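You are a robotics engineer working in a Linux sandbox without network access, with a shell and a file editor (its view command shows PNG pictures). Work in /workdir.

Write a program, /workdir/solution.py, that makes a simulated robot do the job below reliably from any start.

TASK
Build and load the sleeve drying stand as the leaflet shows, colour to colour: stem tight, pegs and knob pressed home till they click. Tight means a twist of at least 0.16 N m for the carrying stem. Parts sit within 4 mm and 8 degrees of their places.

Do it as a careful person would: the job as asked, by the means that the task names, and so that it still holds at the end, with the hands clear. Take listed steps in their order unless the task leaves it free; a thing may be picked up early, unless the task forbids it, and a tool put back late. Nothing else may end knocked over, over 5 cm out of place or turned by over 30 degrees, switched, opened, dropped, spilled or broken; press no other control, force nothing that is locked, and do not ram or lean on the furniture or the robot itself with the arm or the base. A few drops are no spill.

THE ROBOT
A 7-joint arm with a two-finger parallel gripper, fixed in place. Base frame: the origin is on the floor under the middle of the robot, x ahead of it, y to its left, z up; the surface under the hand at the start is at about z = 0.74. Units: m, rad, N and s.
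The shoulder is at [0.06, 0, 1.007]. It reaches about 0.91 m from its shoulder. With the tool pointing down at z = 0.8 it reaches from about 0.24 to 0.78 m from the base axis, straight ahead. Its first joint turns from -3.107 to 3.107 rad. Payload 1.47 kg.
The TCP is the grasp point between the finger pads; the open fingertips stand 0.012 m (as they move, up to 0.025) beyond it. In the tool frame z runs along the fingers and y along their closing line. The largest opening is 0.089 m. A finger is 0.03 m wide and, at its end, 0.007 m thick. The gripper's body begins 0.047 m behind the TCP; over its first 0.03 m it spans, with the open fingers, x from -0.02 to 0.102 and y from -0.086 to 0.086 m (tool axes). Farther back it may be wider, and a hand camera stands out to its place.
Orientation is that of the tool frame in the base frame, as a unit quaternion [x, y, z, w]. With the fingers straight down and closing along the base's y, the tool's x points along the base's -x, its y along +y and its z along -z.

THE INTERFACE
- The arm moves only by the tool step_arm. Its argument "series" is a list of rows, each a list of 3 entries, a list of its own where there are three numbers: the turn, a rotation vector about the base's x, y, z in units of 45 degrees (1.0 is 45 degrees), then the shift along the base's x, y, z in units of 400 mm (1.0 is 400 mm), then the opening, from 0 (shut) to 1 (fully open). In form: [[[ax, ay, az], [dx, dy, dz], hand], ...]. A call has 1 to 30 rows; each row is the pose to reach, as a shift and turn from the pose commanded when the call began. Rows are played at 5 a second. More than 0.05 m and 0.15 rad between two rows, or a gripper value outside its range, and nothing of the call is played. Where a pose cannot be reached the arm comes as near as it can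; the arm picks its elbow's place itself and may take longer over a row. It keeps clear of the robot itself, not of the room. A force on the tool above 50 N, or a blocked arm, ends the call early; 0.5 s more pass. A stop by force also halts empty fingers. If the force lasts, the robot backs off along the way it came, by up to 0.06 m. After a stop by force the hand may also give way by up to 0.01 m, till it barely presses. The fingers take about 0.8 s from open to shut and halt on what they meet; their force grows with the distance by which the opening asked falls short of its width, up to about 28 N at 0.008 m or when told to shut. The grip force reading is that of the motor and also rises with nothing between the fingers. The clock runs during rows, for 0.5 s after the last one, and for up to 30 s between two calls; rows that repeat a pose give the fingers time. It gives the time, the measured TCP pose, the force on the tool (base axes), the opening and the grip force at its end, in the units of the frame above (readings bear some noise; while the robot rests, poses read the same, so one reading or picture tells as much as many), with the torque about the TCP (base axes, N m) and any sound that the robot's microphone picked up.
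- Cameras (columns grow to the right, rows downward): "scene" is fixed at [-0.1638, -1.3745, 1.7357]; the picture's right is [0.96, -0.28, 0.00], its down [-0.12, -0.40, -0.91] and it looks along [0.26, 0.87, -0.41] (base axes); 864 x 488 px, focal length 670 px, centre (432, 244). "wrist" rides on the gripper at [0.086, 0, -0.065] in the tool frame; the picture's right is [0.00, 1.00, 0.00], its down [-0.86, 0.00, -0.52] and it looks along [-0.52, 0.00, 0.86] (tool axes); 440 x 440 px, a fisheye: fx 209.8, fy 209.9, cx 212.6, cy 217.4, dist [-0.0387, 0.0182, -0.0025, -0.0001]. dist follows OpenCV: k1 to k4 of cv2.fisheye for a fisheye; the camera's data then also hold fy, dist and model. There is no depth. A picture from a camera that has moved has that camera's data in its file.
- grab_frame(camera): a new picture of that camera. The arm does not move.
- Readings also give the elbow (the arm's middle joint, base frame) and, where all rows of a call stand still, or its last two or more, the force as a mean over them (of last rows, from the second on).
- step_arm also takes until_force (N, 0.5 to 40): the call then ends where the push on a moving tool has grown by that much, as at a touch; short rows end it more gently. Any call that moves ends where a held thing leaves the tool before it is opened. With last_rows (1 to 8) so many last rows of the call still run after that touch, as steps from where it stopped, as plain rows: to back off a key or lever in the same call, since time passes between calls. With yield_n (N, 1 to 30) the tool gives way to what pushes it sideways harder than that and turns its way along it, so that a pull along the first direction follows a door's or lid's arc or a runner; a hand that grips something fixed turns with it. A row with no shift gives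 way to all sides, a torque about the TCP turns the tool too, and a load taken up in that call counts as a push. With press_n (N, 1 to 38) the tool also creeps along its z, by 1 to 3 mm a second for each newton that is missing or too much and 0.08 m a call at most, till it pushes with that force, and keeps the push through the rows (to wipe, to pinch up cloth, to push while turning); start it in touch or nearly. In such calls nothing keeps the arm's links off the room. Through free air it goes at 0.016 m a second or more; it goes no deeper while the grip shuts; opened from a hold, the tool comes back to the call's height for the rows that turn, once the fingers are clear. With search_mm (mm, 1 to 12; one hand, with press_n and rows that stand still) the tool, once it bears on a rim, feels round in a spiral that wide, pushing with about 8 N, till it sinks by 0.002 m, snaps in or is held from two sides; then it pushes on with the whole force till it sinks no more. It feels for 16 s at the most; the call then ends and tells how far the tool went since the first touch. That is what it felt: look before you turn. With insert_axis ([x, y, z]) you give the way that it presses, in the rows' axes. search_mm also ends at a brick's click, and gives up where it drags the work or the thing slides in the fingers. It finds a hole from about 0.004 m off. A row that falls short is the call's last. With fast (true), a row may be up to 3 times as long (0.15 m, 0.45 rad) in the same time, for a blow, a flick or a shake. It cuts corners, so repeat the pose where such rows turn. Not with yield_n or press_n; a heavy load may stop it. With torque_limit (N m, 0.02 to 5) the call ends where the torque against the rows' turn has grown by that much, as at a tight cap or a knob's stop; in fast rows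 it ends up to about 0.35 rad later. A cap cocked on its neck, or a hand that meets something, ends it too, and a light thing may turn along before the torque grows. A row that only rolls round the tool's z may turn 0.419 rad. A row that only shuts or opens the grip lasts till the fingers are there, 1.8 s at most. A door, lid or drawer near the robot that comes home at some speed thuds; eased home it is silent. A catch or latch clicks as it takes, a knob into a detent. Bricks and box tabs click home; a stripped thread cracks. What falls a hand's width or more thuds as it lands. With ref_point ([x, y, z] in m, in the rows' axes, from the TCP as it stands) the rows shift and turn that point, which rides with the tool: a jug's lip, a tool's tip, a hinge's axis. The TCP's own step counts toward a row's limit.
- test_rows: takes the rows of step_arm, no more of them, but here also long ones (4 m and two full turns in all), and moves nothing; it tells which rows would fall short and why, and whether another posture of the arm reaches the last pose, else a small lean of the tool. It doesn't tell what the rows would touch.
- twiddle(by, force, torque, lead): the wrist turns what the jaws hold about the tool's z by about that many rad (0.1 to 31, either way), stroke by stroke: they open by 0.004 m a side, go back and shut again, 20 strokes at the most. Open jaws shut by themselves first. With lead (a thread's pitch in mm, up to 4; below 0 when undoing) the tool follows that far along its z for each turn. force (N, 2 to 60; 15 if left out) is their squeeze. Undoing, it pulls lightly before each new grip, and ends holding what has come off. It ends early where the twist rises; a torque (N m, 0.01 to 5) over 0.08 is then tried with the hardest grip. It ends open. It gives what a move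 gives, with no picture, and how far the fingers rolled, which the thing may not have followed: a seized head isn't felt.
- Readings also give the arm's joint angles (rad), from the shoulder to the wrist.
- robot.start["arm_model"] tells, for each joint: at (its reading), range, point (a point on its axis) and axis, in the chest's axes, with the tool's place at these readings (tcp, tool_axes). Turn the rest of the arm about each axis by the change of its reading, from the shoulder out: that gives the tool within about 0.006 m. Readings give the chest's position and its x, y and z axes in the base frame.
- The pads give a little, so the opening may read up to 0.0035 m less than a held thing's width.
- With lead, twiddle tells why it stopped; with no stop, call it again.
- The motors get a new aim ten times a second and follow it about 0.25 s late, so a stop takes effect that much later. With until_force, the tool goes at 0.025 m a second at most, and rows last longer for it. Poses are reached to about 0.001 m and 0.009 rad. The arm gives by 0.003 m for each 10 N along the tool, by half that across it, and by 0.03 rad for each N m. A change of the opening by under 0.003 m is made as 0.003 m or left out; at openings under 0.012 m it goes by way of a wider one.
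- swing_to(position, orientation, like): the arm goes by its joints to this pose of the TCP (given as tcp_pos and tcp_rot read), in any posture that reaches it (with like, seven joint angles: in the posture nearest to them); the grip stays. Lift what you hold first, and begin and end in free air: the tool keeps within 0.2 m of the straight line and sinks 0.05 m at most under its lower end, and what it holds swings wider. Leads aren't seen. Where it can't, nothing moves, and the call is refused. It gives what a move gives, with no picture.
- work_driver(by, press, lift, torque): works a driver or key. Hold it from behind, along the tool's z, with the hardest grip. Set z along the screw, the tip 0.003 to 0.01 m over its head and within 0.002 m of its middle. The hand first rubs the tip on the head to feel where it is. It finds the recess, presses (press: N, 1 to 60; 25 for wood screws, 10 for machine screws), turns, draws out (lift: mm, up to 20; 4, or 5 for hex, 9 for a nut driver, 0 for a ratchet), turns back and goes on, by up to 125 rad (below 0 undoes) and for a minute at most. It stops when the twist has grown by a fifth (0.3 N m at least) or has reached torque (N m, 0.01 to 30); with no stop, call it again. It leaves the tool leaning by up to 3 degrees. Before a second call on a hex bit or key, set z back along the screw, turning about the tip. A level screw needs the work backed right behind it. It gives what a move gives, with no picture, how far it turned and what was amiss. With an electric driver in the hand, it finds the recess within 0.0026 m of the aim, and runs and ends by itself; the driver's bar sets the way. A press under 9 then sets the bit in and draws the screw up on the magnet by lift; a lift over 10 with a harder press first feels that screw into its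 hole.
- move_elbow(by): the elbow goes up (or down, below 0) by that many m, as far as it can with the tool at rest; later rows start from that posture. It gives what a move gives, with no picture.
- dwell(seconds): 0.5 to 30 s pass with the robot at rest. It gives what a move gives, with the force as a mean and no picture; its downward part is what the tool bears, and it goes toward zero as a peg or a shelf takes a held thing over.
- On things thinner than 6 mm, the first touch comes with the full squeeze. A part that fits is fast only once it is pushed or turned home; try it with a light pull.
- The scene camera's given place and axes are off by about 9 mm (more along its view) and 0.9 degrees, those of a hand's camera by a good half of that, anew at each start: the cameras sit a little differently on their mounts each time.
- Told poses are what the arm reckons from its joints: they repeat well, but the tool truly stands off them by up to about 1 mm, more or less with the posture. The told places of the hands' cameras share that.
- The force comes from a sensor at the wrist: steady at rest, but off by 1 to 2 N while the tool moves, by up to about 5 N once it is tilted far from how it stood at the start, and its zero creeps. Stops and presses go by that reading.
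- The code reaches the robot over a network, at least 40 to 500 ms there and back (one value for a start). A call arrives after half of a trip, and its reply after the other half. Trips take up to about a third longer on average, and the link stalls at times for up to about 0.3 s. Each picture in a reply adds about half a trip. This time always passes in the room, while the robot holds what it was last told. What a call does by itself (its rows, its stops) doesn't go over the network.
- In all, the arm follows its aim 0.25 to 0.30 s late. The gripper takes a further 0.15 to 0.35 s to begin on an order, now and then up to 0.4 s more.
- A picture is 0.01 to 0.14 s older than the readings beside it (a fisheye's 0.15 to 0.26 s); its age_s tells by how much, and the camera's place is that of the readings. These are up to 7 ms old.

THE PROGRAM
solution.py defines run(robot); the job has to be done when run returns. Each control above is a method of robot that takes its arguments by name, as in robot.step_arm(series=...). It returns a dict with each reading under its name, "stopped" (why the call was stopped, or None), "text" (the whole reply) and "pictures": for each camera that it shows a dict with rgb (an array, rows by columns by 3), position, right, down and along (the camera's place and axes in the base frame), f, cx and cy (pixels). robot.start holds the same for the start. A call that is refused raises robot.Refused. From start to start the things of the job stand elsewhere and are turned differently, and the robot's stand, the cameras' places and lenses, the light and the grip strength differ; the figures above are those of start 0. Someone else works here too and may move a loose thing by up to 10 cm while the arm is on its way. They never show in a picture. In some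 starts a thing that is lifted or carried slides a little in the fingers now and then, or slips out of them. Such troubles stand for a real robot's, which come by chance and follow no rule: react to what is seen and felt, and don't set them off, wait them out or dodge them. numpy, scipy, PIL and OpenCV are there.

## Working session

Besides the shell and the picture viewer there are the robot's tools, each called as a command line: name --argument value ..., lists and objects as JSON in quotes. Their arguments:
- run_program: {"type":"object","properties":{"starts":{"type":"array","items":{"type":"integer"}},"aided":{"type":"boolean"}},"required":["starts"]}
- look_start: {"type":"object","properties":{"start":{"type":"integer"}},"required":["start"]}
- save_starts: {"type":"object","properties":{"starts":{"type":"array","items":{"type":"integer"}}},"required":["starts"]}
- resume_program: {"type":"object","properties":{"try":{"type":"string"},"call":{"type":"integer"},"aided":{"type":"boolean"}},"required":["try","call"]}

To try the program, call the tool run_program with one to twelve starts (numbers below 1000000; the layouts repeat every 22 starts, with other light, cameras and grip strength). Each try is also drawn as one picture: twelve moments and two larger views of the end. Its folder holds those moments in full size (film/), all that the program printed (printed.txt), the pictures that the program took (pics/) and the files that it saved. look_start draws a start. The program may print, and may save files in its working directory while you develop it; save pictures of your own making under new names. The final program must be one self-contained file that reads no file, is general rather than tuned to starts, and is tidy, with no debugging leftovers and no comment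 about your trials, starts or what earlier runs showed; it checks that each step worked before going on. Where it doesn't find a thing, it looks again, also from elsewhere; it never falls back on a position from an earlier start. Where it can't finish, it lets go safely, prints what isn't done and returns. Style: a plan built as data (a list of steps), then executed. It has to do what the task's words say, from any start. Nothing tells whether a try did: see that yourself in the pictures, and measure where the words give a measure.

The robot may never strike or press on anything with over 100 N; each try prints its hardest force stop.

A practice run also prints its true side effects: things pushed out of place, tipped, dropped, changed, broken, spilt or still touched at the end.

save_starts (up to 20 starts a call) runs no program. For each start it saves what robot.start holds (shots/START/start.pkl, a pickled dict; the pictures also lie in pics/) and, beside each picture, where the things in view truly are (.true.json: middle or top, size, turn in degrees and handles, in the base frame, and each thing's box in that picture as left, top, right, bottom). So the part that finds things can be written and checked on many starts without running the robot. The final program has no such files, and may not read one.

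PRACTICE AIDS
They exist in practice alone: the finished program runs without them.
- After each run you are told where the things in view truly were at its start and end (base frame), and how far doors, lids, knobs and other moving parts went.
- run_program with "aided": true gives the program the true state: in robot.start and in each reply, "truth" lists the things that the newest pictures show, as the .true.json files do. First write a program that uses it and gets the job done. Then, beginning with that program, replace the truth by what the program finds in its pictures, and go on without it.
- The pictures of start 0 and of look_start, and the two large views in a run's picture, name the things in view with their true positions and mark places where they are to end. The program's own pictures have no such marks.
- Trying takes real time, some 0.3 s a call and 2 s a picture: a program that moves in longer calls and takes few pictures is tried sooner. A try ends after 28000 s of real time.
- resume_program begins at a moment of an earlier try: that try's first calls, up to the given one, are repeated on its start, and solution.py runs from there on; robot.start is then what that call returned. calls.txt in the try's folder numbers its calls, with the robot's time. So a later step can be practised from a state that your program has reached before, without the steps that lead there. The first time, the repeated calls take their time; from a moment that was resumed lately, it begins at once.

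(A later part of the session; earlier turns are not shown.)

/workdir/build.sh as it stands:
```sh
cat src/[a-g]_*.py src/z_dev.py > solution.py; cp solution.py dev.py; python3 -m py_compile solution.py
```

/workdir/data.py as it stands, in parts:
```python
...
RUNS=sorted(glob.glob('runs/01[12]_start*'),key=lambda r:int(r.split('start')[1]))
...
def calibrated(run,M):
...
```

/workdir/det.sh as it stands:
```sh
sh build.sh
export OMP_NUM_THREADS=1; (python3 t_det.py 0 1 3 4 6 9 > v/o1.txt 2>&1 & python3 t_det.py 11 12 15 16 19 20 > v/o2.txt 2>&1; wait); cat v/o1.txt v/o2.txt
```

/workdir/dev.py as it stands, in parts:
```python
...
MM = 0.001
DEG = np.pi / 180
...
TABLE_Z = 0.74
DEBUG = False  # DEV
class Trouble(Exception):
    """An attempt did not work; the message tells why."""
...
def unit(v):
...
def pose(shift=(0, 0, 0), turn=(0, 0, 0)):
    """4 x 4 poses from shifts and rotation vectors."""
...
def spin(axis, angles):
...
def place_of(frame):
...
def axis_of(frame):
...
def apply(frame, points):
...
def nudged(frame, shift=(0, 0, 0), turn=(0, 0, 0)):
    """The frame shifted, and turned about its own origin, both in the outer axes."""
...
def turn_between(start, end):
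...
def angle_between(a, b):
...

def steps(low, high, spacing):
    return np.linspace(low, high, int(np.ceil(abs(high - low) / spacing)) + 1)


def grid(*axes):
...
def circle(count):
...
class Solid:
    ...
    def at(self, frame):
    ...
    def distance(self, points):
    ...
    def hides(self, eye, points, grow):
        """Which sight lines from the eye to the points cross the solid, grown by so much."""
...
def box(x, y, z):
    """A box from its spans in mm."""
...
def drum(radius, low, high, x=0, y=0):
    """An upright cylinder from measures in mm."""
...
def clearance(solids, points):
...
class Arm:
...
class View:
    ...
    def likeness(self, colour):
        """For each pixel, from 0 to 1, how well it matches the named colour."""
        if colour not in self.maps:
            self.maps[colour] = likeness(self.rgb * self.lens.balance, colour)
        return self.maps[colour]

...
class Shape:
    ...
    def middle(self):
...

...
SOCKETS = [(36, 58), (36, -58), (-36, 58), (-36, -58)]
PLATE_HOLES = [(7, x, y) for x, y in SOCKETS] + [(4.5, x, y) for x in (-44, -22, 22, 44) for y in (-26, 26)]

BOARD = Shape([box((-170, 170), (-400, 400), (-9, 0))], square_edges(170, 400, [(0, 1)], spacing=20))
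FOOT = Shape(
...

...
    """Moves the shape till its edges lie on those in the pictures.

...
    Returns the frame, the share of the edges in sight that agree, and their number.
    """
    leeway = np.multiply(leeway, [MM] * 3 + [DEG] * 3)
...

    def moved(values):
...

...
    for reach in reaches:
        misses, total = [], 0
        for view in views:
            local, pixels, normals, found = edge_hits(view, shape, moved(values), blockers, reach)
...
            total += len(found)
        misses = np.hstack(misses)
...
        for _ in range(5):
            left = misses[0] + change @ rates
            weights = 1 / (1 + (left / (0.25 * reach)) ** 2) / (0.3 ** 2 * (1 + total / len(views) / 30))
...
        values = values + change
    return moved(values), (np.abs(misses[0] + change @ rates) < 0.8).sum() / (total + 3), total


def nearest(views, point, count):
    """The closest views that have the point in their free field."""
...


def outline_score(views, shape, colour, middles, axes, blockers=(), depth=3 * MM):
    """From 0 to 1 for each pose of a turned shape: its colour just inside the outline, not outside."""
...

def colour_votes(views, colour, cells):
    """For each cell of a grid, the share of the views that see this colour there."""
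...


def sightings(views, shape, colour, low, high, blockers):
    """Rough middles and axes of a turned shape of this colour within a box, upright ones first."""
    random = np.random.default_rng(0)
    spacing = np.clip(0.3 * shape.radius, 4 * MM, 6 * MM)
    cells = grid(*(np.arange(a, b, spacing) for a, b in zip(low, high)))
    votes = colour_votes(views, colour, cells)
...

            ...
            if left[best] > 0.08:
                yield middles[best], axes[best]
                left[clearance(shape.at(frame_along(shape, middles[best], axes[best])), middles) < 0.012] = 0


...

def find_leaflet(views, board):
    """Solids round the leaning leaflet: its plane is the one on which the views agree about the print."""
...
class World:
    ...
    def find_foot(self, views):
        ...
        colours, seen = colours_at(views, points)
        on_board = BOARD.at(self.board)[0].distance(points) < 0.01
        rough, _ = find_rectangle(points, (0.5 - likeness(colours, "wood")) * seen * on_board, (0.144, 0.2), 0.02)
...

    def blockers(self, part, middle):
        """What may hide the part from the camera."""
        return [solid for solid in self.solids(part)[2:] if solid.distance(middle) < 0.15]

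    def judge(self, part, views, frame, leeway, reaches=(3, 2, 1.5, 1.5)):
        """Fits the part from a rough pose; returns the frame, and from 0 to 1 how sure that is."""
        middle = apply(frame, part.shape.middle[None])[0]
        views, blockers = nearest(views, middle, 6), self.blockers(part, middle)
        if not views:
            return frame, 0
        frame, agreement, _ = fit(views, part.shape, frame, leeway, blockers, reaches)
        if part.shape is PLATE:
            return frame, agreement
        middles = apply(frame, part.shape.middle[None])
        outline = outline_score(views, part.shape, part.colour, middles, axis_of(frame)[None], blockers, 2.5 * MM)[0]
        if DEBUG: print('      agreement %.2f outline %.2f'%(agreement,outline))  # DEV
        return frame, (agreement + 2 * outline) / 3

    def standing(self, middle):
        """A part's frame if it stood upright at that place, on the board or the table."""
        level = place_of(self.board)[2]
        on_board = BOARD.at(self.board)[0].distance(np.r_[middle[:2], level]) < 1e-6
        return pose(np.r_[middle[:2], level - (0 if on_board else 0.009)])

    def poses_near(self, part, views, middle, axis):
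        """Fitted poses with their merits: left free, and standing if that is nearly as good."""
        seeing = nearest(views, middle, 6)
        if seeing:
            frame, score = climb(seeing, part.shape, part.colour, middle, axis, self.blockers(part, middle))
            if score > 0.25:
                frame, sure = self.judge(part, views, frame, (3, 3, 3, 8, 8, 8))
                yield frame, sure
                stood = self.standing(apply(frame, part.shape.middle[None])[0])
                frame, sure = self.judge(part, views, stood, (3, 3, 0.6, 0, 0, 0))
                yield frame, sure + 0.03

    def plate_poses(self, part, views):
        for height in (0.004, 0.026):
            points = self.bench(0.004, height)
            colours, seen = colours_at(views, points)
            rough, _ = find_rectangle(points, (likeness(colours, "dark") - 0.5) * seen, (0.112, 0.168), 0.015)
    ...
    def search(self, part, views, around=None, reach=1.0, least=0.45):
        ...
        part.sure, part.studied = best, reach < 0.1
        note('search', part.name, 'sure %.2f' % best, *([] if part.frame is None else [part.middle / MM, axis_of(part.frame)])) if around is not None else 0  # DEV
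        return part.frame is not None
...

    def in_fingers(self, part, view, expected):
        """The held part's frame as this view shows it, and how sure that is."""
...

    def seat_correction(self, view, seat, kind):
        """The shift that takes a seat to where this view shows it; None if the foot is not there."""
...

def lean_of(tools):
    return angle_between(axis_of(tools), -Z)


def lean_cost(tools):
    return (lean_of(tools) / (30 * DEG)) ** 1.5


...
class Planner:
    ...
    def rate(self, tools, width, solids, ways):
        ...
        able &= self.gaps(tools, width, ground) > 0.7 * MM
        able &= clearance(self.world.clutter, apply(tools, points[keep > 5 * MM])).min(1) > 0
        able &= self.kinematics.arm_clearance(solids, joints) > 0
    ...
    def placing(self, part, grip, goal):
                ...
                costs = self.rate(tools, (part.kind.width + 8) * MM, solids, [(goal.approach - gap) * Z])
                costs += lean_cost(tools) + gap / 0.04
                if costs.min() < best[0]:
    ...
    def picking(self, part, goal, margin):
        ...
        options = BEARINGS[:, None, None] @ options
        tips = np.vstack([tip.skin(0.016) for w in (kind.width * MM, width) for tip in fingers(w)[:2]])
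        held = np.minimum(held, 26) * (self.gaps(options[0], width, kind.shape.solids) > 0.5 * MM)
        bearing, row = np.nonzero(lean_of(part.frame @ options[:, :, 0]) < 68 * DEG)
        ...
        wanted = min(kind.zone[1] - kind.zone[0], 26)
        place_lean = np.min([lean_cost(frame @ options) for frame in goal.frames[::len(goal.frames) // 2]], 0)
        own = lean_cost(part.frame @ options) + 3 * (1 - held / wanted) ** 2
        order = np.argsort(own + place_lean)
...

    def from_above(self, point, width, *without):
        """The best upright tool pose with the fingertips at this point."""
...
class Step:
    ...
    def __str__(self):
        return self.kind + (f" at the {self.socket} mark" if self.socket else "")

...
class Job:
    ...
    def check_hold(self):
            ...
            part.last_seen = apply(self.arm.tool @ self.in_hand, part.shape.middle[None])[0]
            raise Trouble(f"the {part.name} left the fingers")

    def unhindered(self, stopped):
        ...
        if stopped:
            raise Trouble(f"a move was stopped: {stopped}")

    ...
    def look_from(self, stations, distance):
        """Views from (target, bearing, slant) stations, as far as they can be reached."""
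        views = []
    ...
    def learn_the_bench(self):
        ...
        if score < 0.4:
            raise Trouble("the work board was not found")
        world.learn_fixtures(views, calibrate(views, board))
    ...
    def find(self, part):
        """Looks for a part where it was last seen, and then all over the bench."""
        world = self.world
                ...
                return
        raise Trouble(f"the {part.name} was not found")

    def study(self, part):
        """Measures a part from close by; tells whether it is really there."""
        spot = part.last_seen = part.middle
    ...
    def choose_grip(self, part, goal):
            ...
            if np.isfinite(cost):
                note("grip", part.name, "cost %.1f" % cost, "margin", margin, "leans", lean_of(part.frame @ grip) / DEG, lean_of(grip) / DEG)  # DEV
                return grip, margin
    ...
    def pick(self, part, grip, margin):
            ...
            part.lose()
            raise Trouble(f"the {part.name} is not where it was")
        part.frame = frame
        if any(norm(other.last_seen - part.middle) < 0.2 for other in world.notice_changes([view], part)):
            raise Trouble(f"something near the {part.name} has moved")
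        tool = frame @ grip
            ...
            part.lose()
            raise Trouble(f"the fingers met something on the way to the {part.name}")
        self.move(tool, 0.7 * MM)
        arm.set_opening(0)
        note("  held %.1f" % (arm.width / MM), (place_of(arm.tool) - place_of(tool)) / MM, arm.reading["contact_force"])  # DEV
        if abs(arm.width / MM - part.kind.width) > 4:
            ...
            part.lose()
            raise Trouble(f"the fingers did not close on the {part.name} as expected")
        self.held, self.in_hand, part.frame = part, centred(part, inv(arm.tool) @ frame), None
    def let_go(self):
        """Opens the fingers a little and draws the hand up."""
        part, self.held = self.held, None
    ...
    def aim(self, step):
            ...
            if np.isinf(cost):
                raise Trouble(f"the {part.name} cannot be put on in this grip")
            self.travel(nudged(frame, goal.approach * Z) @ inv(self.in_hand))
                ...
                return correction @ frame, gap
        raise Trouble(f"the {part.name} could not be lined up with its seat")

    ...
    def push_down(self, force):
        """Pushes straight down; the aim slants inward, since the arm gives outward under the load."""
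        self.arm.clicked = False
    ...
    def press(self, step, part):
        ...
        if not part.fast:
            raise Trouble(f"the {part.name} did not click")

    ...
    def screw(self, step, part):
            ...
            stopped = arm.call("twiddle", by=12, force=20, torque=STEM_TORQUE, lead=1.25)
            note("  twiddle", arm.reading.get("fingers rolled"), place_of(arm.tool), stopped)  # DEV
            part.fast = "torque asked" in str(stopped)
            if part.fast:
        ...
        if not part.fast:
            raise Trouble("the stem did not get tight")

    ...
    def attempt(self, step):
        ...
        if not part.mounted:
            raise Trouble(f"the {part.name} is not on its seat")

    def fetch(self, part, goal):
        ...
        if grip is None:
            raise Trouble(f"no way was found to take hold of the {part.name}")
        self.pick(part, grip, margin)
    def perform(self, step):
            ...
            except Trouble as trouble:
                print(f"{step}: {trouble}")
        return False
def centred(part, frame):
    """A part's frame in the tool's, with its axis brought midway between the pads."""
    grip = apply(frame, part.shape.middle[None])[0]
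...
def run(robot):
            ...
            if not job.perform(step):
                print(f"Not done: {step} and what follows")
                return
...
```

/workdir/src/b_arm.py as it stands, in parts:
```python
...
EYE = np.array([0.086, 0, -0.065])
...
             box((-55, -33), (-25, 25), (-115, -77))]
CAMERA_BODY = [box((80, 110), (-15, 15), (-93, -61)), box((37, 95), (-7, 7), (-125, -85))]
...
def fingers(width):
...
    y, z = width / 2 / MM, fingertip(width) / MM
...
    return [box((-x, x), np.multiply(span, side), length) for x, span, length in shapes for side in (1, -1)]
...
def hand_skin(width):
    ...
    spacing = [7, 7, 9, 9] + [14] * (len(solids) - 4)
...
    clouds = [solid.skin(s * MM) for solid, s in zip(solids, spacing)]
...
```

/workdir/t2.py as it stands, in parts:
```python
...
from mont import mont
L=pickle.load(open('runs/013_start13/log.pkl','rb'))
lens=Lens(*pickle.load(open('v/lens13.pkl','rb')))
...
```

```bash
cd /workdir; python3 - <<'E'
import re
s=open('src/b_arm.py').read()
s=s.replace('''HAND_BODY = [box((-21, 21), (-52, 52), (-85, -47)), box((-37, 37), (-52, 52), (-150, -85)),
             box((-55, -33), (-25, 25), (-115, -77))]''','''HAND_BODY = [box((-23, 25), (-52, 52), (-80, -46)), box((-37, 37), (-52, 52), (-150, -80)),
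             box((-55, -33), (-25, 25), (-115, -77))]''')
s=s.replace('''    """Solids in the tool frame: the two fingertips, the two fingers, the two linkages."""
    y, z = width / 2 / MM, fingertip(width) / MM
    shapes = [(15, (y, y + 7), (z - 12, z)), (15, (y, y + 14), (z - 42, z - 12)),
              (17, (y + 8, y + 42), (-70, z - 42))]''','''    """Solids in the tool frame, two of each: fingertips, fingers, inner links and outer links."""
    y, z = width / 2 / MM, fingertip(width) / MM
    shapes = [(15, (y, y + 8), (z - 6, z)), (15, (y, y + 14), (z - 43, z - 6)),
              (17, (y + 4, y + 24), (-70, z - 43)), (11, (y + 24, 55 + 0.72 * y), (-75, z - 53))]''')
s=s.replace('''    gaps = [0, 0, 1, 1, 4, 4, 4] + [8] * (len(solids) - 7)''','''    gaps = [0, 0, 0, 0, 2, 2, 2, 2, 2, 4] + [7] * (len(solids) - 10)''')
open('src/b_arm.py','w').write(s)
s=open('src/d_shapes.py').read()
a=s.index('def fit('); b=s.index('def nearest(')
s=s[:a]+'''def fit(views, shape, frame, leeway, blockers=(), reaches=(4, 3, 2, 1.5, 1.5), axes=None):
    """Moves the shape till its edges lie on those in the pictures.

    Leeway is how far it may well be off, in mm and degrees along and round the axes of the given
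    frame. A turned shape's girth is left a little free, since it tells the distance badly.
    Returns the frame, the share of the edges in sight that agree, and their number.
    """
    leeway = np.multiply(leeway, [MM] * 3 + [DEG] * 3)
    axes = pose(apply(frame, shape.middle[None])[0]) if axes is None else axes
    girth = 0.4 * MM / shape.radius * np.array([1, 1, 0]) * (shape is not PLATE) if shape.drums else 0 * Z

    def moved(values):
        return axes @ pose(values[..., :3] * leeway[:3], values[..., 3:6] * leeway[3:]) @ inv(axes) @ frame

    values, trials = np.zeros(7), np.vstack([np.zeros(7), 1e-3 * np.eye(7)])
    for reach in reaches:
        misses, total = [], 0
        for view in views:
            local, pixels, normals, found = edge_hits(view, shape, moved(values), blockers, reach)
            points = apply(moved(values + trials), local * (1 + (values + trials)[:, 6:, None] * girth))
            misses.append(((view.project(points) - pixels) * normals).sum(2)[:, found])
            total += len(found)
        misses = np.hstack(misses)
        rates, change = (misses[1:] - misses[0]) / 1e-3, np.zeros(7)
        for _ in range(5):
            left = misses[0] + change @ rates
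            weights = 1 / (1 + (left / (0.25 * reach)) ** 2) / (0.3 ** 2 * (1 + total / len(views) / 30))
            change = -np.linalg.solve((rates * weights) @ rates.T + np.eye(7), (rates * weights) @ misses[0] + values)
        values = values + change
    return moved(values), (np.abs(misses[0] + change @ rates) < 0.8).sum() / (total + 3), total


'''+s[b:]
s=s.replace("return Z * max(top for _, _, top in self.drums) * MM / 2","return Z * max((top for _, _, top in self.drums), default=0) * MM / 2")
open('src/d_shapes.py','w').write(s)
s=open('src/e_world.py').read()
s=s.replace("reaches=(3, 2, 1.5, 1.5), axes=np.eye(3)):","reaches=(3, 2, 1.5, 1.5)):").replace("leeway, blockers, reaches, axes)","leeway, blockers, reaches)")
open('src/e_world.py','w').write(s)
E
sh build.sh; cat > t3.py <<'E'
import dev as M,pickle
from dev import *
from data import *
from mont import mont
ims=[]
for r in RUNS[:6]:
    V,T,B,st=calibrated(r,M); W=pickle.load(open('v/world_%s.pkl'%r.split('start')[1],'rb'))
    pts=apply(W.board,grid(steps(0.17,-0.17,0.001),steps(0.05,-0.4,0.001),[0.003])[:,:,0].reshape(-1,3)).reshape(341,451,3)
    c,seen=colours_at(V,pts); ims.append(np.uint8(np.clip(c[...,::-1]*1.2,0,255)))
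mont(ims,3)
E
python3 t3.py
```

```text
(no output)
```

View /workdir/v/a.png

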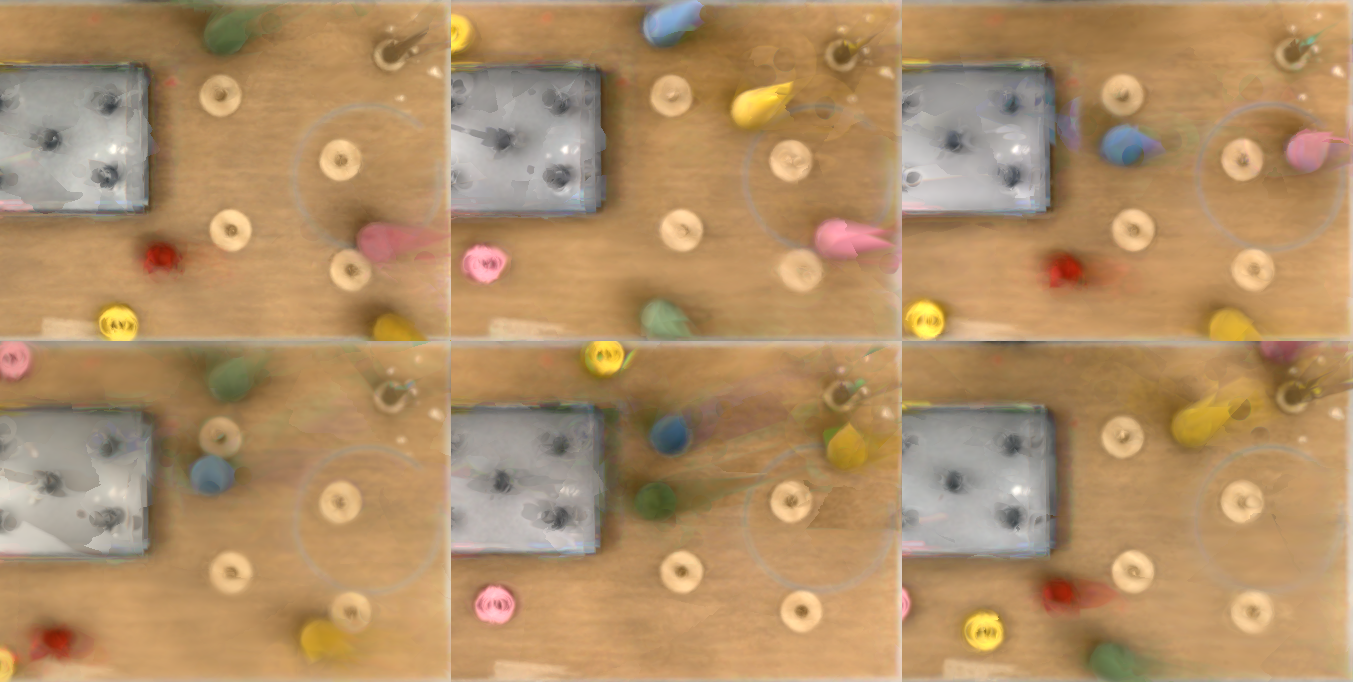

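```bash
cd /workdir; cat > t4.py <<'E'
from replay import *
import resource
M=module('runs/013_start13/solution.py'); out=[]; seen=set()
old=M.World.in_fingers
def hook(s,part,view,expected):
    if id(part) not in seen: seen.add(id(part)); out.append((part.kind.name,part.colour,view.picture,view.tool,expected))
    return old(s,part,view,expected)
M.World.in_fingers=hook
M,J,L=replay('runs/013_start13',687,M)
pickle.dump(out,open('v/held13.pkl','wb')); print(len(out),resource.getrusage(0).ru_maxrss/1e3,resource.getrusage(0).ru_utime)
E
python3 t4.py 2>&1 | tail -1
python3 - <<'E'
s=open('/workdir/src/e_world.py').read()
a=s.index('    def in_fingers('); b=s.index('    def seat_correction(')
s=s[:a]+s[b:]
a=s.index('def find_leaflet(')
s=s[:a]+'''def in_fingers(part, view, expected, height_known):
    """The frame of the part that is held upright, as this view shows it."""
    tool, ends = view.tool, np.outer([0, 2], part.shape.middle)
    across = unit(tool[:3, 1] * [1, 1, 0])
    axes = tool @ pose(0.012 * Z)
    axes[:3, :3] = np.c_[np.cross(across, Z), across, Z]
    rise, roll = (0, 2) if height_known else (3, 0.7 + 3 * np.sin(lean_of(tool)))
    if part.shape is PLATE:
        return fit([view], PLATE, expected, (2, 0.5, rise, 0.5, 1, 3), (), (8, 5, 3, 2, 1.5, 1.5), axes)[0]
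    slides = grid(steps(-3, 3, 0.5), steps(-4, 4, 0.5), steps(-6, 6, 0.7)).reshape(-1, 3)
    slides = np.vstack([[0, 0, 0], slides])
    frames = axes @ pose(slides[:, :2] @ [2 * X, rise * Z] * MM, slides[:, 2:] * roll * DEG * Y) @ inv(axes) @ expected
    scores = outline_score([view], part.shape, part.colour, apply(frames, part.shape.middle[None])[:, 0], axis_of(frames))
    rough = frames[(scores - 0.04 * norm(slides, axis=1)).argmax()]
    fits = [fit([view], part.shape, frame, (2, 0.5, rise, 0.3, roll, 0), (), (5, 3, 2, 1.5, 1.5), axes) for frame in (expected, rough)]
    loose = fits[0][0] if fits[0][1] + 0.08 > fits[1][1] else fits[1][0]
    moved = norm(view.project(apply(loose, ends)) - view.project(apply(expected, ends)), axis=1).max()
    if DEBUG: print('   moved %.1f px'%moved, [round(f[1],2) for f in fits],end=' ')  # DEV
    if moved > 2.2:
        return loose
    return fit([view], part.shape, expected, (0.6, 0.5, 0, 0.3, 0.3 * roll, 0), (), (2, 1.5, 1.5), axes)[0]


'''+s[a:]
open('/workdir/src/e_world.py','w').write(s)
E
sh build.sh; cat > t5.py <<'E'
import dev as M,pickle,time
from dev import *
lens=Lens(*pickle.load(open('v/lens13.pkl','rb')))
for kind,col,pic,tool,exp in pickle.load(open('v/held13.pkl','rb')):
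    v=View(pic,lens,tool,KINDS[kind].width*MM); p=Part(KINDS[kind],col); txt=[]; t=time.time()
    low=lambda f:min(apply(f,np.outer([0,2],p.shape.middle)),key=lambda q:q[2])
    for dx,dz,hk in ((0,0,0),(0,3,0),(0,-3,0),(3,0,0),(-3,0,0),(0,7,0),(4,0,1)):
        e=nudged(exp,-(tool[:3,0]*dx+tool[:3,2]*dz)*MM); f=in_fingers(p,v,e,hk); d=(low(f)-low(exp))@tool[:3,:3]/MM
        txt.append('%4.1f,%4.1f,%4.1f'%tuple(d) if not txt else '%4.1f,%4.1f'%(d[0],d[2]))
    print('%-7s'%kind,' | '.join(txt),'%.1fs'%((time.time()-t)/7))
E
python3 t5.py
```

```text
15 455.644 43.521012999999996
plate    0.5, 0.5,-0.5 |  0.5,-0.5 |  0.5,-0.5 |  0.5,-0.5 |  0.5,-0.5 | -0.1,-6.0 |  0.4,-0.0 0.0s
stem     0.1, 0.7,-0.0 |  0.5,-0.7 | -1.5, 3.7 | -0.0, 0.1 |  0.6,-0.9 | -4.0,-3.6 | -5.8,-0.3 0.0s
knob    -0.5, 0.8, 0.0 | -1.1, 0.3 | -1.4, 0.6 | -1.7, 0.9 | -0.7, 0.0 |  1.0,-9.3 | -0.7,-0.1 0.0s
peg     -0.8, 0.7, 0.0 | -1.3, 0.7 | -1.7, 1.4 | -2.1, 2.1 | -1.0,-0.0 |  1.9,-6.0 | -1.1,-0.0 0.0s
peg     -0.5, 0.5,-0.0 |  0.0,-3.0 | -1.7, 1.2 | -2.2, 0.0 |  4.7,-2.5 |  2.9,-9.2 | -1.4, 0.0 0.0s
peg     -0.8,-0.1,-0.0 | -2.4, 0.5 | -2.9, 1.1 | -3.3, 1.8 |  4.6,-2.9 |  2.3,-9.2 | -2.2,-0.1 0.0s
peg     -0.9, 0.5,-0.0 |  0.2,-3.0 | -1.8, 1.1 | -1.7, 0.0 | -0.9,-0.3 |  3.5,-9.6 | -1.2, 0.0 0.0s
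collar  -0.1, 0.3, 0.0 | -0.6,-0.1 | -1.9, 1.7 | -2.1, 1.2 |  1.2,-1.2 | -0.3,-0.4 | -0.9, 0.2 0.0s
collar  -1.1, 0.5, 0.3 | -0.5,-0.4 | -1.8, 0.9 | -2.4, 1.6 | -0.2,-0.7 | -0.9,-0.1 |  0.2,-1.0 0.0s
collar  -0.3, 0.1, 0.0 |  1.0,-3.0 | -2.4, 2.0 | -2.7, 2.1 |  0.0,-0.9 |  0.1,-1.4 | -1.5, 0.1 0.0s
collar  -1.5, 0.6, 0.4 | -1.8, 0.6 | -2.8, 1.6 | -1.1,-0.5 | -2.5, 1.2 | -2.3, 1.0 | -0.2,-0.9 0.0s
sleeve  -0.6, 0.0, 0.0 | -1.4, 1.4 | -1.9, 1.1 | -2.1, 2.2 | -1.9, 0.9 |  0.8,-7.0 | -0.8,-0.0 0.0s
sleeve  -0.1, 0.7, 0.0 | -0.5, 0.5 | -0.8, 0.6 | -1.1, 1.4 | -0.2,-0.0 |  3.0,-7.1 | -0.3, 0.0 0.0s
sleeve  -1.0, 0.2, 0.0 | -1.5, 0.9 | -2.0, 1.3 | -1.7, 0.0 | -1.1,-0.1 |  1.1,-7.0 | -0.9, 0.0 0.0s
sleeve  -0.1, 0.2, 0.0 | -0.9, 1.4 | -1.6, 1.0 | -1.8, 2.3 | -0.7, 0.1 |  2.6,-7.4 |  1.4, 0.1 0.0s
```

```bash
cd /workdir; python3 - <<'E'
s=open('src/d_shapes.py').read()
s=s.replace('''BOARD = Shape([box((-170, 170), (-400, 400), (-9, 0))], square_edges(170, 400, [(0, 1)], spacing=20))''',
'''SPIGOTS = [(75, -170), (10, -290), (-60, -180), (-100, -300), (115, -340)]

BOARD = Shape(
    [box((-170, 170), (-400, 400), (-9, 0))] + [drum(*size, *at) for at in SPIGOTS for size in ((20, 0, 3), (6, 3, 15))],
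    square_edges(170, 400, [(0, 1)], spacing=20))''').replace("for y in (-26, 26)]\n\nSPIGOTS","for y in (-26, 26)]\nSPIGOTS")
a=s.index('def outline_score('); b=s.index('def colour_votes(')
s=s[:a]+'''def silhouette(shape, frames, eye):
    """For each pose, points on the shape's outline, the ways out from them, and which lie on either side."""
    if shape is PLATE:
        rim = square_edges(56, 84, [(2, 1)], spacing=30)
        out = rim[:, 3:6] @ np.swapaxes(frames[:, :3, :3], 1, 2)
        return apply(frames, rim[:, :3]), out, np.c_[rim[:, 3] != 0, rim[:, 4] != 0]
    middles, axes = apply(frames, shape.middle[None]), axis_of(frames)[:, None]
    rings = np.array([(radius, z) for radius, *ends in shape.drums for z in ends])
    walls = [(radius, z) for radius, low, high in shape.drums for z in steps(low, high, 20)[1:-1]] * 2
    ways = np.vstack([circle(10), np.repeat([Y, -Y], len(walls) // 2, axis=0)])
    sight = unit(middles - eye)
    side = unit(np.cross(axes, sight))
    out = ways[:, :1] * np.cross(sight, side) + ways[:, 1:2] * side
    rise = (out * axes).sum(-1, keepdims=True)
    rims = rings[(np.sqrt(np.abs(1 - rise ** 2)) * rings[:, 0] + rise * rings[:, 1]).argmax(-1)] * MM
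    rims[:, 10:] = np.reshape(walls, (-1, 2)) * MM
    edge = place_of(frames)[:, None] + rims[..., :1] * unit(out - rise * axes) + rims[..., 1:] * axes
    return edge, out, np.c_[ways[:, 1] > -0.1, ways[:, 1] < 0.1]


def outline_score(views, shape, colour, frames, blockers=(), depth=3 * MM):
    """From 0 to 1 for each pose of a shape: its colour lies just inside the outline, and not outside."""
    total, weight = 0, 0
    for view in views:
        edge, out, sides = silhouette(shape, frames, view.eye)
        step = max(depth, 2.2 * norm(place_of(frames[0]) - view.eye) / view.focal[0])
        inside = edge - min(step, 0.7 * shape.radius) * out
        inner, outer = view.project(inside), view.project(edge + step * out)
        seen = np.minimum(read(view.free, inner), read(view.free, outer))
        for solid in blockers:
            seen *= ~solid.hides(view.eye, inside, 0)
        contrast = np.abs(np.log((read(view.rgb, inner) + 6) / (read(view.rgb, outer) + 6))).max(-1)
        differs = np.clip(contrast / 0.2 - 0.2, 0, 1)
        if colour not in GREYS:
            differs = np.maximum(0.5 * differs, 1 - read(view.likeness(colour), outer))
        halves = (seen * read(view.likeness(colour), inner) * differs) @ sides / (seen @ sides + 0.01)
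        total += np.sqrt(halves.prod(1)) * seen.mean(1)
        weight += seen.mean(1)
    return total / np.maximum(weight, 0.3 * len(views))


def frame_along(shape, middle, axis):
    return pose(middle, unit(np.cross(Z, axis) + 1e-9 * X) * angle_between(Z, axis)) @ pose(-shape.middle)


def climb(views, shape, colour, frame, blockers):
    """Improves a rough pose by random trials; returns its frame and outline score."""
    random = np.random.default_rng(0)
    count, size = 120, norm(shape.skin() - shape.middle, axis=1).max()
    frames = frame @ pose(shape.middle) @ spin(X, [0, np.pi * (shape is not PLATE)])
    for spread in np.array([14, 14, 10, 10, 7, 7, 5] * (shape is PLATE) + [6, 4, 3, 2, 1.3]) * MM:
        changes = pose(random.normal(0, spread * 0.7, (count, 3)), random.normal(0, spread / size, (count, 3)))
        frames = np.vstack([frames, frames[random.integers(len(frames), size=count)] @ changes])
        depth = max(min(3 * MM, 1 * MM + spread), 0.7 * spread)
        scores = outline_score(views, shape, colour, frames @ pose(-shape.middle), blockers, depth)
        frames = frames[np.argsort(-scores)[:8]]
    return frames[0] @ pose(-shape.middle), scores.max()


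'''+s[b:]
s=s.replace('"""Rough middles and axes of a turned shape','"""Rough poses of a turned shape')
s=s.replace('''                yield middles[best], axes[best]
                left[clearance(shape.at(frame_along(shape, middles[best], axes[best])), middles) < 0.012] = 0''','''                frame = frame_along(shape, middles[best], axes[best])
                left[clearance(shape.at(frame), middles) < 0.012] = 0
                yield frame''')
s=s.replace("cells = grid(*(np.arange(a, b, spacing) for a, b in zip(low, high)))","cells = grid(*(np.arange(a, b, spacing, dtype=np.float32) for a, b in zip(low, high)))")
open('src/d_shapes.py','w').write(s)

s=open('src/c_camera.py').read()
s=s.replace('''        if colour not in self.maps:
            self.maps[colour] = likeness(self.rgb * self.lens.balance, colour)
''','''        if colour not in self.maps:
            self.maps = {colour: likeness(self.rgb * self.lens.balance, colour)}
''')
open('src/c_camera.py','w').write(s)

s=open('src/e_world.py').read()
a=s.index('def in_fingers('); b=s.index('def find_leaflet(')
s=s[:a]+'''def in_fingers(part, view, expected, height_known):
    """The held part's frame as this view shows it.

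    One view cannot tell a slide down from a slide sideways well. Unless a touch has told the
    part's height, it is taken to have slid mainly along the fingers.
    """
    axes, shape = view.tool @ pose(0.012 * Z), part.shape
    sway = 1 + 4 * np.sin(lean_of(axes))
    leeway = np.array([1, 0.5, 4, 0.3, sway, 0])
    if height_known:
        across = unit(axes[:3, 1] * [1, 1, 0])
        axes[:3, :3], leeway = np.c_[np.cross(across, Z), across, Z], np.array([3, 0.5, 0, 0.3, sway, 0])
    if shape is PLATE:
        return fit([view], shape, expected, leeway + [0, 0, 0, 0, 0, 3], (), (8, 5, 3, 2, 1.5, 1.5), axes)[0]
    slides = grid(steps(-3, 3, 0.6), [0], steps(-3, 3, 0.4), [0], steps(-6, 6, 0.7), [0]).reshape(-1, 6)
    frames = axes @ pose((slides * leeway)[:, :3] * MM, (slides * leeway)[:, 3:] * DEG) @ inv(axes) @ expected
    rough = frames[(outline_score([view], shape, part.colour, frames) - 0.04 * norm(slides, axis=1)).argmax()]
    near, far = (fit([view], shape, frame, leeway, (), (5, 3, 2, 1.5, 1.5), axes) for frame in (expected, rough))
    frame, ends = (far if far[1] > near[1] + 0.08 else near)[0], np.outer([0, 2], shape.middle)
    if norm(view.project(apply(frame, ends)) - view.project(apply(expected, ends)), axis=1).max() > 2.2:
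        return frame
    return fit([view], shape, expected, (0.6, 0.5, 0, 0.3, 0.3 * sway, 0), (), (2, 1.5, 1.5), axes)[0]


'''+s[b:]
a=s.index('    def blockers(')
s=s[:a]+'''    def blockers(self, part, middle):
        """What may hide the part from the camera."""
        return [solid for solid in self.solids(part)[2:] if solid.distance(middle) < 0.15 and solid.half[2] > 1.6 * MM]

    def judge(self, part, views, frame, leeway, reaches=(3, 2, 1.5, 1.5)):
        """Fits the part from a rough pose; returns the frame, and from 0 to 1 how sure that is."""
        middle = apply(frame, part.shape.middle[None])[0]
        views, blockers = nearest(views, middle, 6), self.blockers(part, middle)
        if not views:
            return frame, 0
        frame, agreement, _ = fit(views, part.shape, frame, leeway, blockers, reaches)
        outline = outline_score(views, part.shape, part.colour, frame[None], blockers, 2.5 * MM)[0]
        if DEBUG: print('      agreement %.2f outline %.2f'%(agreement,outline))  # DEV
        return frame, agreement if part.shape is PLATE else (agreement + 2 * outline) / 3

    def standing(self, middle):
        """A part's frame if it stood upright at that place, on the board or the table."""
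        level = place_of(self.board)[2]
        on_board = self.fixtures[1].distance(np.r_[middle[:2], level]) < 1e-6
        return pose(np.r_[middle[:2], level - (0 if on_board else 0.009)])

    def poses_near(self, part, views, rough):
        """Fitted poses with their merits: left free, and standing if that is nearly as good."""
        middle = apply(rough, part.shape.middle[None])[0]
        seeing = nearest(views, middle, 6)
        if seeing:
            frame, score = climb(seeing, part.shape, part.colour, rough, self.blockers(part, middle))
            if score > 0.25:
                frame, sure = self.judge(part, views, frame, (3, 3, 3, 8, 8, 8), (4, 3, 2, 1.5, 1.5))
                yield frame, sure
                if part.shape is not PLATE:
                    stood = self.standing(apply(frame, part.shape.middle[None])[0])
                    frame, sure = self.judge(part, views, stood, (3, 3, 0.6, 0, 0, 0))
                    yield frame, sure + 0.03

    def plate_sightings(self, views):
        for height in (0.004, 0.026, 0.05):
            points = self.bench(0.004, height)
            colours, seen = colours_at(views, points)
            yield find_rectangle(points, (likeness(colours, "dark") - 0.5) * seen, (0.112, 0.168), 0.015)[0]

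    def plausible(self, part, frame):
        """Whether the part would rest on something there, and not lie within it."""
        others, skin = self.solids(part), part.shape.skin()
        return (clearance(others, apply(frame, skin)).min() < 0.45 * part.shape.radius + 1.5 * MM
                and (clearance(others, apply(frame, skin * [0.6, 0.6, 1])) < -1 * MM).mean() < 0.3)

    def search(self, part, views, around=None, reach=1.0, least=0.45):
        """Looks for the part in these views, within reach of a place if one is given."""
        corners = self.bench(2, 0)
        low, high = corners[0, 0] - 0.008 * Z, corners[-1, -1] + 0.14 * Z
        if around is not None:
            low, high = np.maximum(low, around - reach), np.minimum(high, around + reach)
        part.frame, best = None, least
        for rough in (self.plate_sightings(views) if part.shape is PLATE else
                      sightings(views, part.shape, part.colour, low, high, self.solids(part))):
            for frame, sure in self.poses_near(part, views, rough):
                if DEBUG: print('   cand',part.name,apply(frame,part.shape.middle[None])[0].round(3),axis_of(frame).round(2),'%.2f'%sure,self.plausible(part, frame))  # DEV
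                if sure > best and self.plausible(part, frame):
                    part.frame, best = frame, sure
            if best > 0.68:
                break
        part.sure, part.studied = best, reach < 0.1
        note('search', part.name, 'sure %.2f' % best, *([] if part.frame is None else [part.middle / MM, axis_of(part.frame), truth_of(part)])) if around is not None else 0  # DEV
        return part.frame is not None

    def notice_changes(self, views, *without):
        """Marks as lost the loose parts that these views should show and do not, and returns them."""
        gone = []
        for part in self.parts:
            if part.frame is None or part.mounted or part in without:
                continue
            blockers, skin = self.blockers(part, part.middle), apply(part.frame, part.shape.skin(0.015))
            clear = [view for view in nearest(views, part.middle, 6) if norm(view.eye - part.middle) < 0.36
                     and in_sight(view, skin, blockers, 2 * MM).mean() > 0.7]
            if clear and self.judge(part, clear, part.frame, (1, 1, 1, 1, 1, 1), (2, 1.5))[1] < 0.33:
                note("  gone?", part.name, truth_of(part))  # DEV
                part.lose()
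                gone.append(part)
        return gone

    def seat_in_view(self, view, seat):
        """Where this view shows a seat, and the place where a part enters; None if the foot is not there.

        The two differ where a post leans, or where a hole in the plate lies off its socket.
        """
        cover = [solid for part in self.parts if part.frame is not None for solid in part.shape.at(part.frame)]
        foot, agreement, count = fit([view], FOOT, self.foot, (1, 1, 0, 0, 0, 0.3), cover, (3, 2, 1.5, 1.5))
        if count > 40 and agreement < 0.25:
            return None
        correction, shift = foot @ inv(self.foot), np.zeros(3)
        note("  foot", "%.2f %d" % (agreement, count), (place_of(correction @ seat) - place_of(seat)) / MM)  # DEV
        for part in self.parts:
            if part.mounted and part.shape in (PEG, STEM) and norm((place_of(part.frame) - place_of(seat))[:2]) < 0.01:
                expected, top = correction @ part.frame, 2 * part.shape.middle[None]
                frame, agreement, count = fit([view], part.shape, expected, (0, 0, 0, 0.5, 0.5, 0),
                                              self.blockers(part, part.middle), (3, 2, 1.5, 1.5), pose(place_of(expected)))
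                note("  post", "%.2f %d" % (agreement, count), (apply(frame, top) - apply(expected, top))[0] / MM)  # DEV
                if agreement > 0.4 and count > 15:
                    shift = (apply(frame, top) - apply(expected, top))[0]
        return pose(shift) @ correction

    def plate_in_view(self, views, correction=np.eye(4)):
        """The mounted plate's frame; it may have turned round the stud."""
        plate = self.parts[0]
        frames = correction @ plate.frame @ spin(Z, steps(-90, 90, 1) * DEG)
        blockers = self.blockers(plate, plate.middle)
        scores = outline_score(views, PLATE, plate.colour, frames, blockers, 2 * MM)
        rough = frames[(scores + 0.08 * (np.arange(181) == 90)).argmax()]
        return fit(views, PLATE, rough, (0.7, 0.7, 0, 0, 0, 2), blockers)[0]

    def free_spot(self, part):
        """A place on the board with room round it, well within the arm's reach."""
        spots = apply(self.board, grid(steps(-0.12, 0.12, 0.02), steps(-0.33, 0.33, 0.02), [0]).reshape(-1, 3))
        room = np.min([solid.distance(spots + 0.01 * Z) for solid in self.solids(part)[2:]], 0)
        merit = np.minimum(room, 0.11) - 0.25 * np.abs(norm(spots[:, :2], axis=1) - 0.48)
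        return spots[merit.argmax()]
'''
s=s.replace('''        """Where this view shows a seat, and the place where a part enters; None if the foot is not there.

        The two differ where a post leans, or where a hole in the plate lies off its socket.
        """''','''        """The correction that takes a seat to where this view shows it; None if the foot is not there."""''')
s=s.replace("on_board = BOARD.at(self.board)[0].distance(points) < 0.01","on_board = self.fixtures[1].distance(points) < 0.01")
open('src/e_world.py','w').write(s)

s=open('src/f_plan.py').read()
s=s.replace('''def lean_of(tools):
    return angle_between(axis_of(tools), -Z)


def lean_cost(tools):
    return (lean_of(tools) / (30 * DEG)) ** 1.5
''','''def lean_cost(lean):
    return (lean / (30 * DEG)) ** 1.5
''')
s=s.replace("costs += lean_cost(tools) + gap / 0.04","costs += lean_cost(lean_of(tools)) + gap / 0.04")
s=s.replace('''        place_lean = np.min([lean_cost(frame @ options) for frame in goal.frames[::len(goal.frames) // 2]], 0)
        own = lean_cost(part.frame @ options) + 3''','''        place_lean = lean_cost(np.arccos((-axis_of(options) @ goal.frames[:, 2, :3].T).max(1).clip(-1, 1)))
        own = lean_cost(lean_of(part.frame @ options)) + 3''')
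s=s.replace("tips = np.vstack([tip.skin(0.016) for w in (kind.width * MM, width) for tip in fingers(w)[:2]])","tips = np.vstack([tip.skin(0.016) for w in (kind.width * MM, width) for tip in fingers(w)[:2]])\n        tips = tips[tips[:, 2] > fingertip(width) - 1 * MM]")
s=s.replace("points[keep > 5 * MM]","points[keep > 3 * MM]")
s=s.replace('''    def from_above(''','''    def resting_goals(self, part):
        """Where a part may be set down: standing, or else lying."""
        spot, shape = self.world.free_spot(part), part.shape
        if shape is not PEG:
            yield Goal(equivalents(part.kind, pose(spot)), HOVER)
        if shape not in (PLATE, COLLAR):
            lying = pose(spot + shape.radius * Z) @ BEARINGS[::6] @ spin(Y, 90 * DEG) @ pose(-shape.middle)
            yield Goal(np.vstack(lying[:, None] @ BEARINGS), HOVER)

    def from_above(''')
open('src/f_plan.py','w').write(s)
s=open('src/a_geometry.py').read()
s=s.replace('''def steps(''','''def lean_of(tools):
    return angle_between(axis_of(tools), -Z)


def steps(''')
open('src/a_geometry.py','w').write(s)
E
cat > src/g_job.py <<'E'
# ------------------------------------------------------------------------------- the job

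@dataclass(frozen=True)
class Step:
    kind: str
    socket: str = None      # the colour of the foot's mark where the part goes; None for the middle
    fastening: str = None

    def __str__(self):
        return self.kind + (f" at the {self.socket} mark" if self.socket else "")


# The leaflet's stages in their order. Within a stage the order is free.
PLAN = [
    [Step("plate")],
    [Step("stem", fastening="screw")],
    [Step("knob", fastening="press")],
    [Step("peg", colour, "press") for colour in MARK_COLOURS],
    [Step("collar", colour) for colour in MARK_COLOURS],
    [Step("sleeve", colour) for colour in MARK_COLOURS],
]

# Views of the whole bench: the place looked at, from the board's middle; bearing and slant in degrees.
SURVEY = [(0.06, 0.1, 150, 45), (0.06, 0.32, 130, 35), (-0.04, 0.32, 60, 20), (-0.04, 0.1, 70, 40),
          (0.06, -0.1, 30, 10), (-0.04, -0.3, 60, 35), (0.06, -0.36, 130, 20), (0.06, -0.32, 220, 35),
          (-0.04, -0.36, 300, 20), (0.12, -0.08, 220, 35), (-0.04, 0.0, 320, 15), (-0.04, 0.32, 280, 35),
          (0.06, 0.32, 175, 15)]
# Tries at putting a part on: the aim's offset along the tool's x, and the width of the search, in mm.
TRIES = [(0, 0), (0, 4), (-1.5, 5), (1.5, 6), (-3, 0), (3, 0)]
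STEM_TORQUE = 0.25


class Worker:
    """Moves about, looks, and handles loose parts."""

    def __init__(self, robot):
        self.arm, self.world, self.lens = Arm(robot), World(), Lens()
        self.planner = Planner(self.arm, self.world)
        self.held = self.in_hand = None     # the part in the fingers, and its frame in the tool's

    # ---- moving

    @property
    def load(self):
        return () if self.held is None else apply(self.in_hand, self.held.shape.skin(0.009))

    @property
    def held_frame(self):
        return self.arm.tool @ self.in_hand

    def check_hold(self):
        part = self.held
        if part and (self.arm.width < 0.6 * min(part.kind.width, 20) * MM
                     or "left the tool" in str(self.arm.reading["stopped"])):
            self.held, part.frame = None, self.held_frame
            part.lose()
            self.arm.stand(5)
            raise Trouble(f"the {part.name} left the fingers")

    def unhindered(self, stopped):
        self.check_hold()
        if stopped:
            raise Trouble(f"a move was stopped: {stopped}")

    def move(self, goal, tolerance=2 * MM):
        for _ in range(3):
            if max(norm(place_of(goal) - place_of(self.arm.tool)), 0.05 * norm(turn_between(self.arm.tool, goal))) > tolerance:
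                self.unhindered(self.arm.move(goal))

    def feel(self, shift, force, stride=0.004):
        touched = self.arm.feel(shift, force, stride)
        self.check_hold()
        return touched

    def travel(self, goal):
        tool = self.arm.tool
        if norm((place_of(goal) - place_of(tool))[:2]) < 0.008 and norm(turn_between(tool, goal)) < 6 * DEG:
            return self.move(goal, 3 * MM)
        up, joints, down = self.planner.route(goal, self.load)
        for tool in up:
            self.move(tool, 6 * MM)
        self.unhindered(self.arm.swing(down[0], joints))
        for tool in down[1:]:
            self.move(tool, 3 * MM)

    # ---- looking

    def look(self):
        picture = self.arm.picture()
        self.check_hold()
        return self.view_of(picture)

    def view_of(self, picture, hide_load=True):
        load = self.held.shape.at(self.in_hand) if self.held and hide_load else []
        return View(picture, self.lens, self.arm.tool, self.arm.width, load)

    def look_from(self, stations, distance):
        """Views from (target, bearing, slant) stations, as far as they can be reached."""
        views = []
        for target, bearing, slant in stations:
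            tool = self.planner.viewpoint(target, bearing * DEG, slant * DEG, distance, self.load)
            if tool is not None:
                self.travel(tool)
                views.append(self.look())
        return views

    def survey(self, board):
        return self.look_from([(place_of(board) + [x, y, 0], bearing, slant) for x, y, bearing, slant in SURVEY], 0.32)

    def look_around(self, spot, distance, turn=0):
        spot = np.r_[spot[:2], min(spot[2], place_of(self.world.board)[2] + 0.05)]
        return self.look_from([(spot, bearing + turn, 30) for bearing in (130, 40, -60, -130)], distance)

    def learn_the_bench(self):
        world = self.world
        views = [self.view_of(self.arm.robot.start["pictures"]["wrist"])]
        board, score = find_board(views)
        if score < 0.42:
            views += self.look_from([(np.array([0.5, y, TABLE_Z]), 180 - 200 * y, 20) for y in (0.3, -0.2)], 0.42)
            board, score = find_board(views)
        views = self.survey(board)
        board, score = find_board(views)
        if score < 0.4:
            raise Trouble("the work board was not found")
        world.learn_fixtures(views, calibrate(views, board))
        world.find_foot(views)
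        world.read_marks(views)
        for part in world.parts:
            world.search(part, views)
        world.note_holders()
        note("bench", place_of(world.foot) / MM, [(p.name, round(float(p.sure), 2)) for p in world.parts if p.sure < 0.65])  # DEV

    def find(self, part):
        """Looks for a part where it was last seen, and then all over the bench."""
        world = self.world
        self.arm.set_opening(FULL_OPENING)
        for turn in (0, 45):
            spot = part.last_seen
            if spot is not None:
                views = self.look_around(spot, 0.3, turn)
                world.notice_changes(views)
                if world.search(part, views, spot, 0.24) and self.study(part):
                    return
            views = self.survey(nudged(world.board, turn * MM * X))
            world.notice_changes(views)
            if world.search(part, views) and self.study(part):
                return
            part.last_seen = spot
        part.last_seen = None
        raise Trouble(f"the {part.name} was not found")

    def study(self, part):
        """Measures a part from close by; tells whether it is really there."""
        spot = part.last_seen = part.middle
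        return self.world.search(part, self.look_around(spot, 0.2, 20), spot, 0.08, least=0.5)

    def find_the_lost(self):
        for part in self.world.parts * 2:
            if part.frame is None and part.last_seen is not None:
                self.find(part)

    def locate(self, part):
        """Makes sure of a part's pose, unless it was plainly seen standing."""
        if part.frame is not None and not part.studied:
            if part.sure < 0.6 or axis_of(part.frame)[2] < (0.999 if part.shape is PLATE else 0.99999):
                self.study(part)
        if part.frame is None:
            self.find(part)

    # ---- handling

    def try_pick(self, part, goal):
        """Picks the part up in a grip that suits the goal; tells whether there is such a grip."""
        for margin in (6 * MM, 3.5 * MM):
            cost, grip = self.planner.picking(part, goal, margin)
            if np.isfinite(cost):
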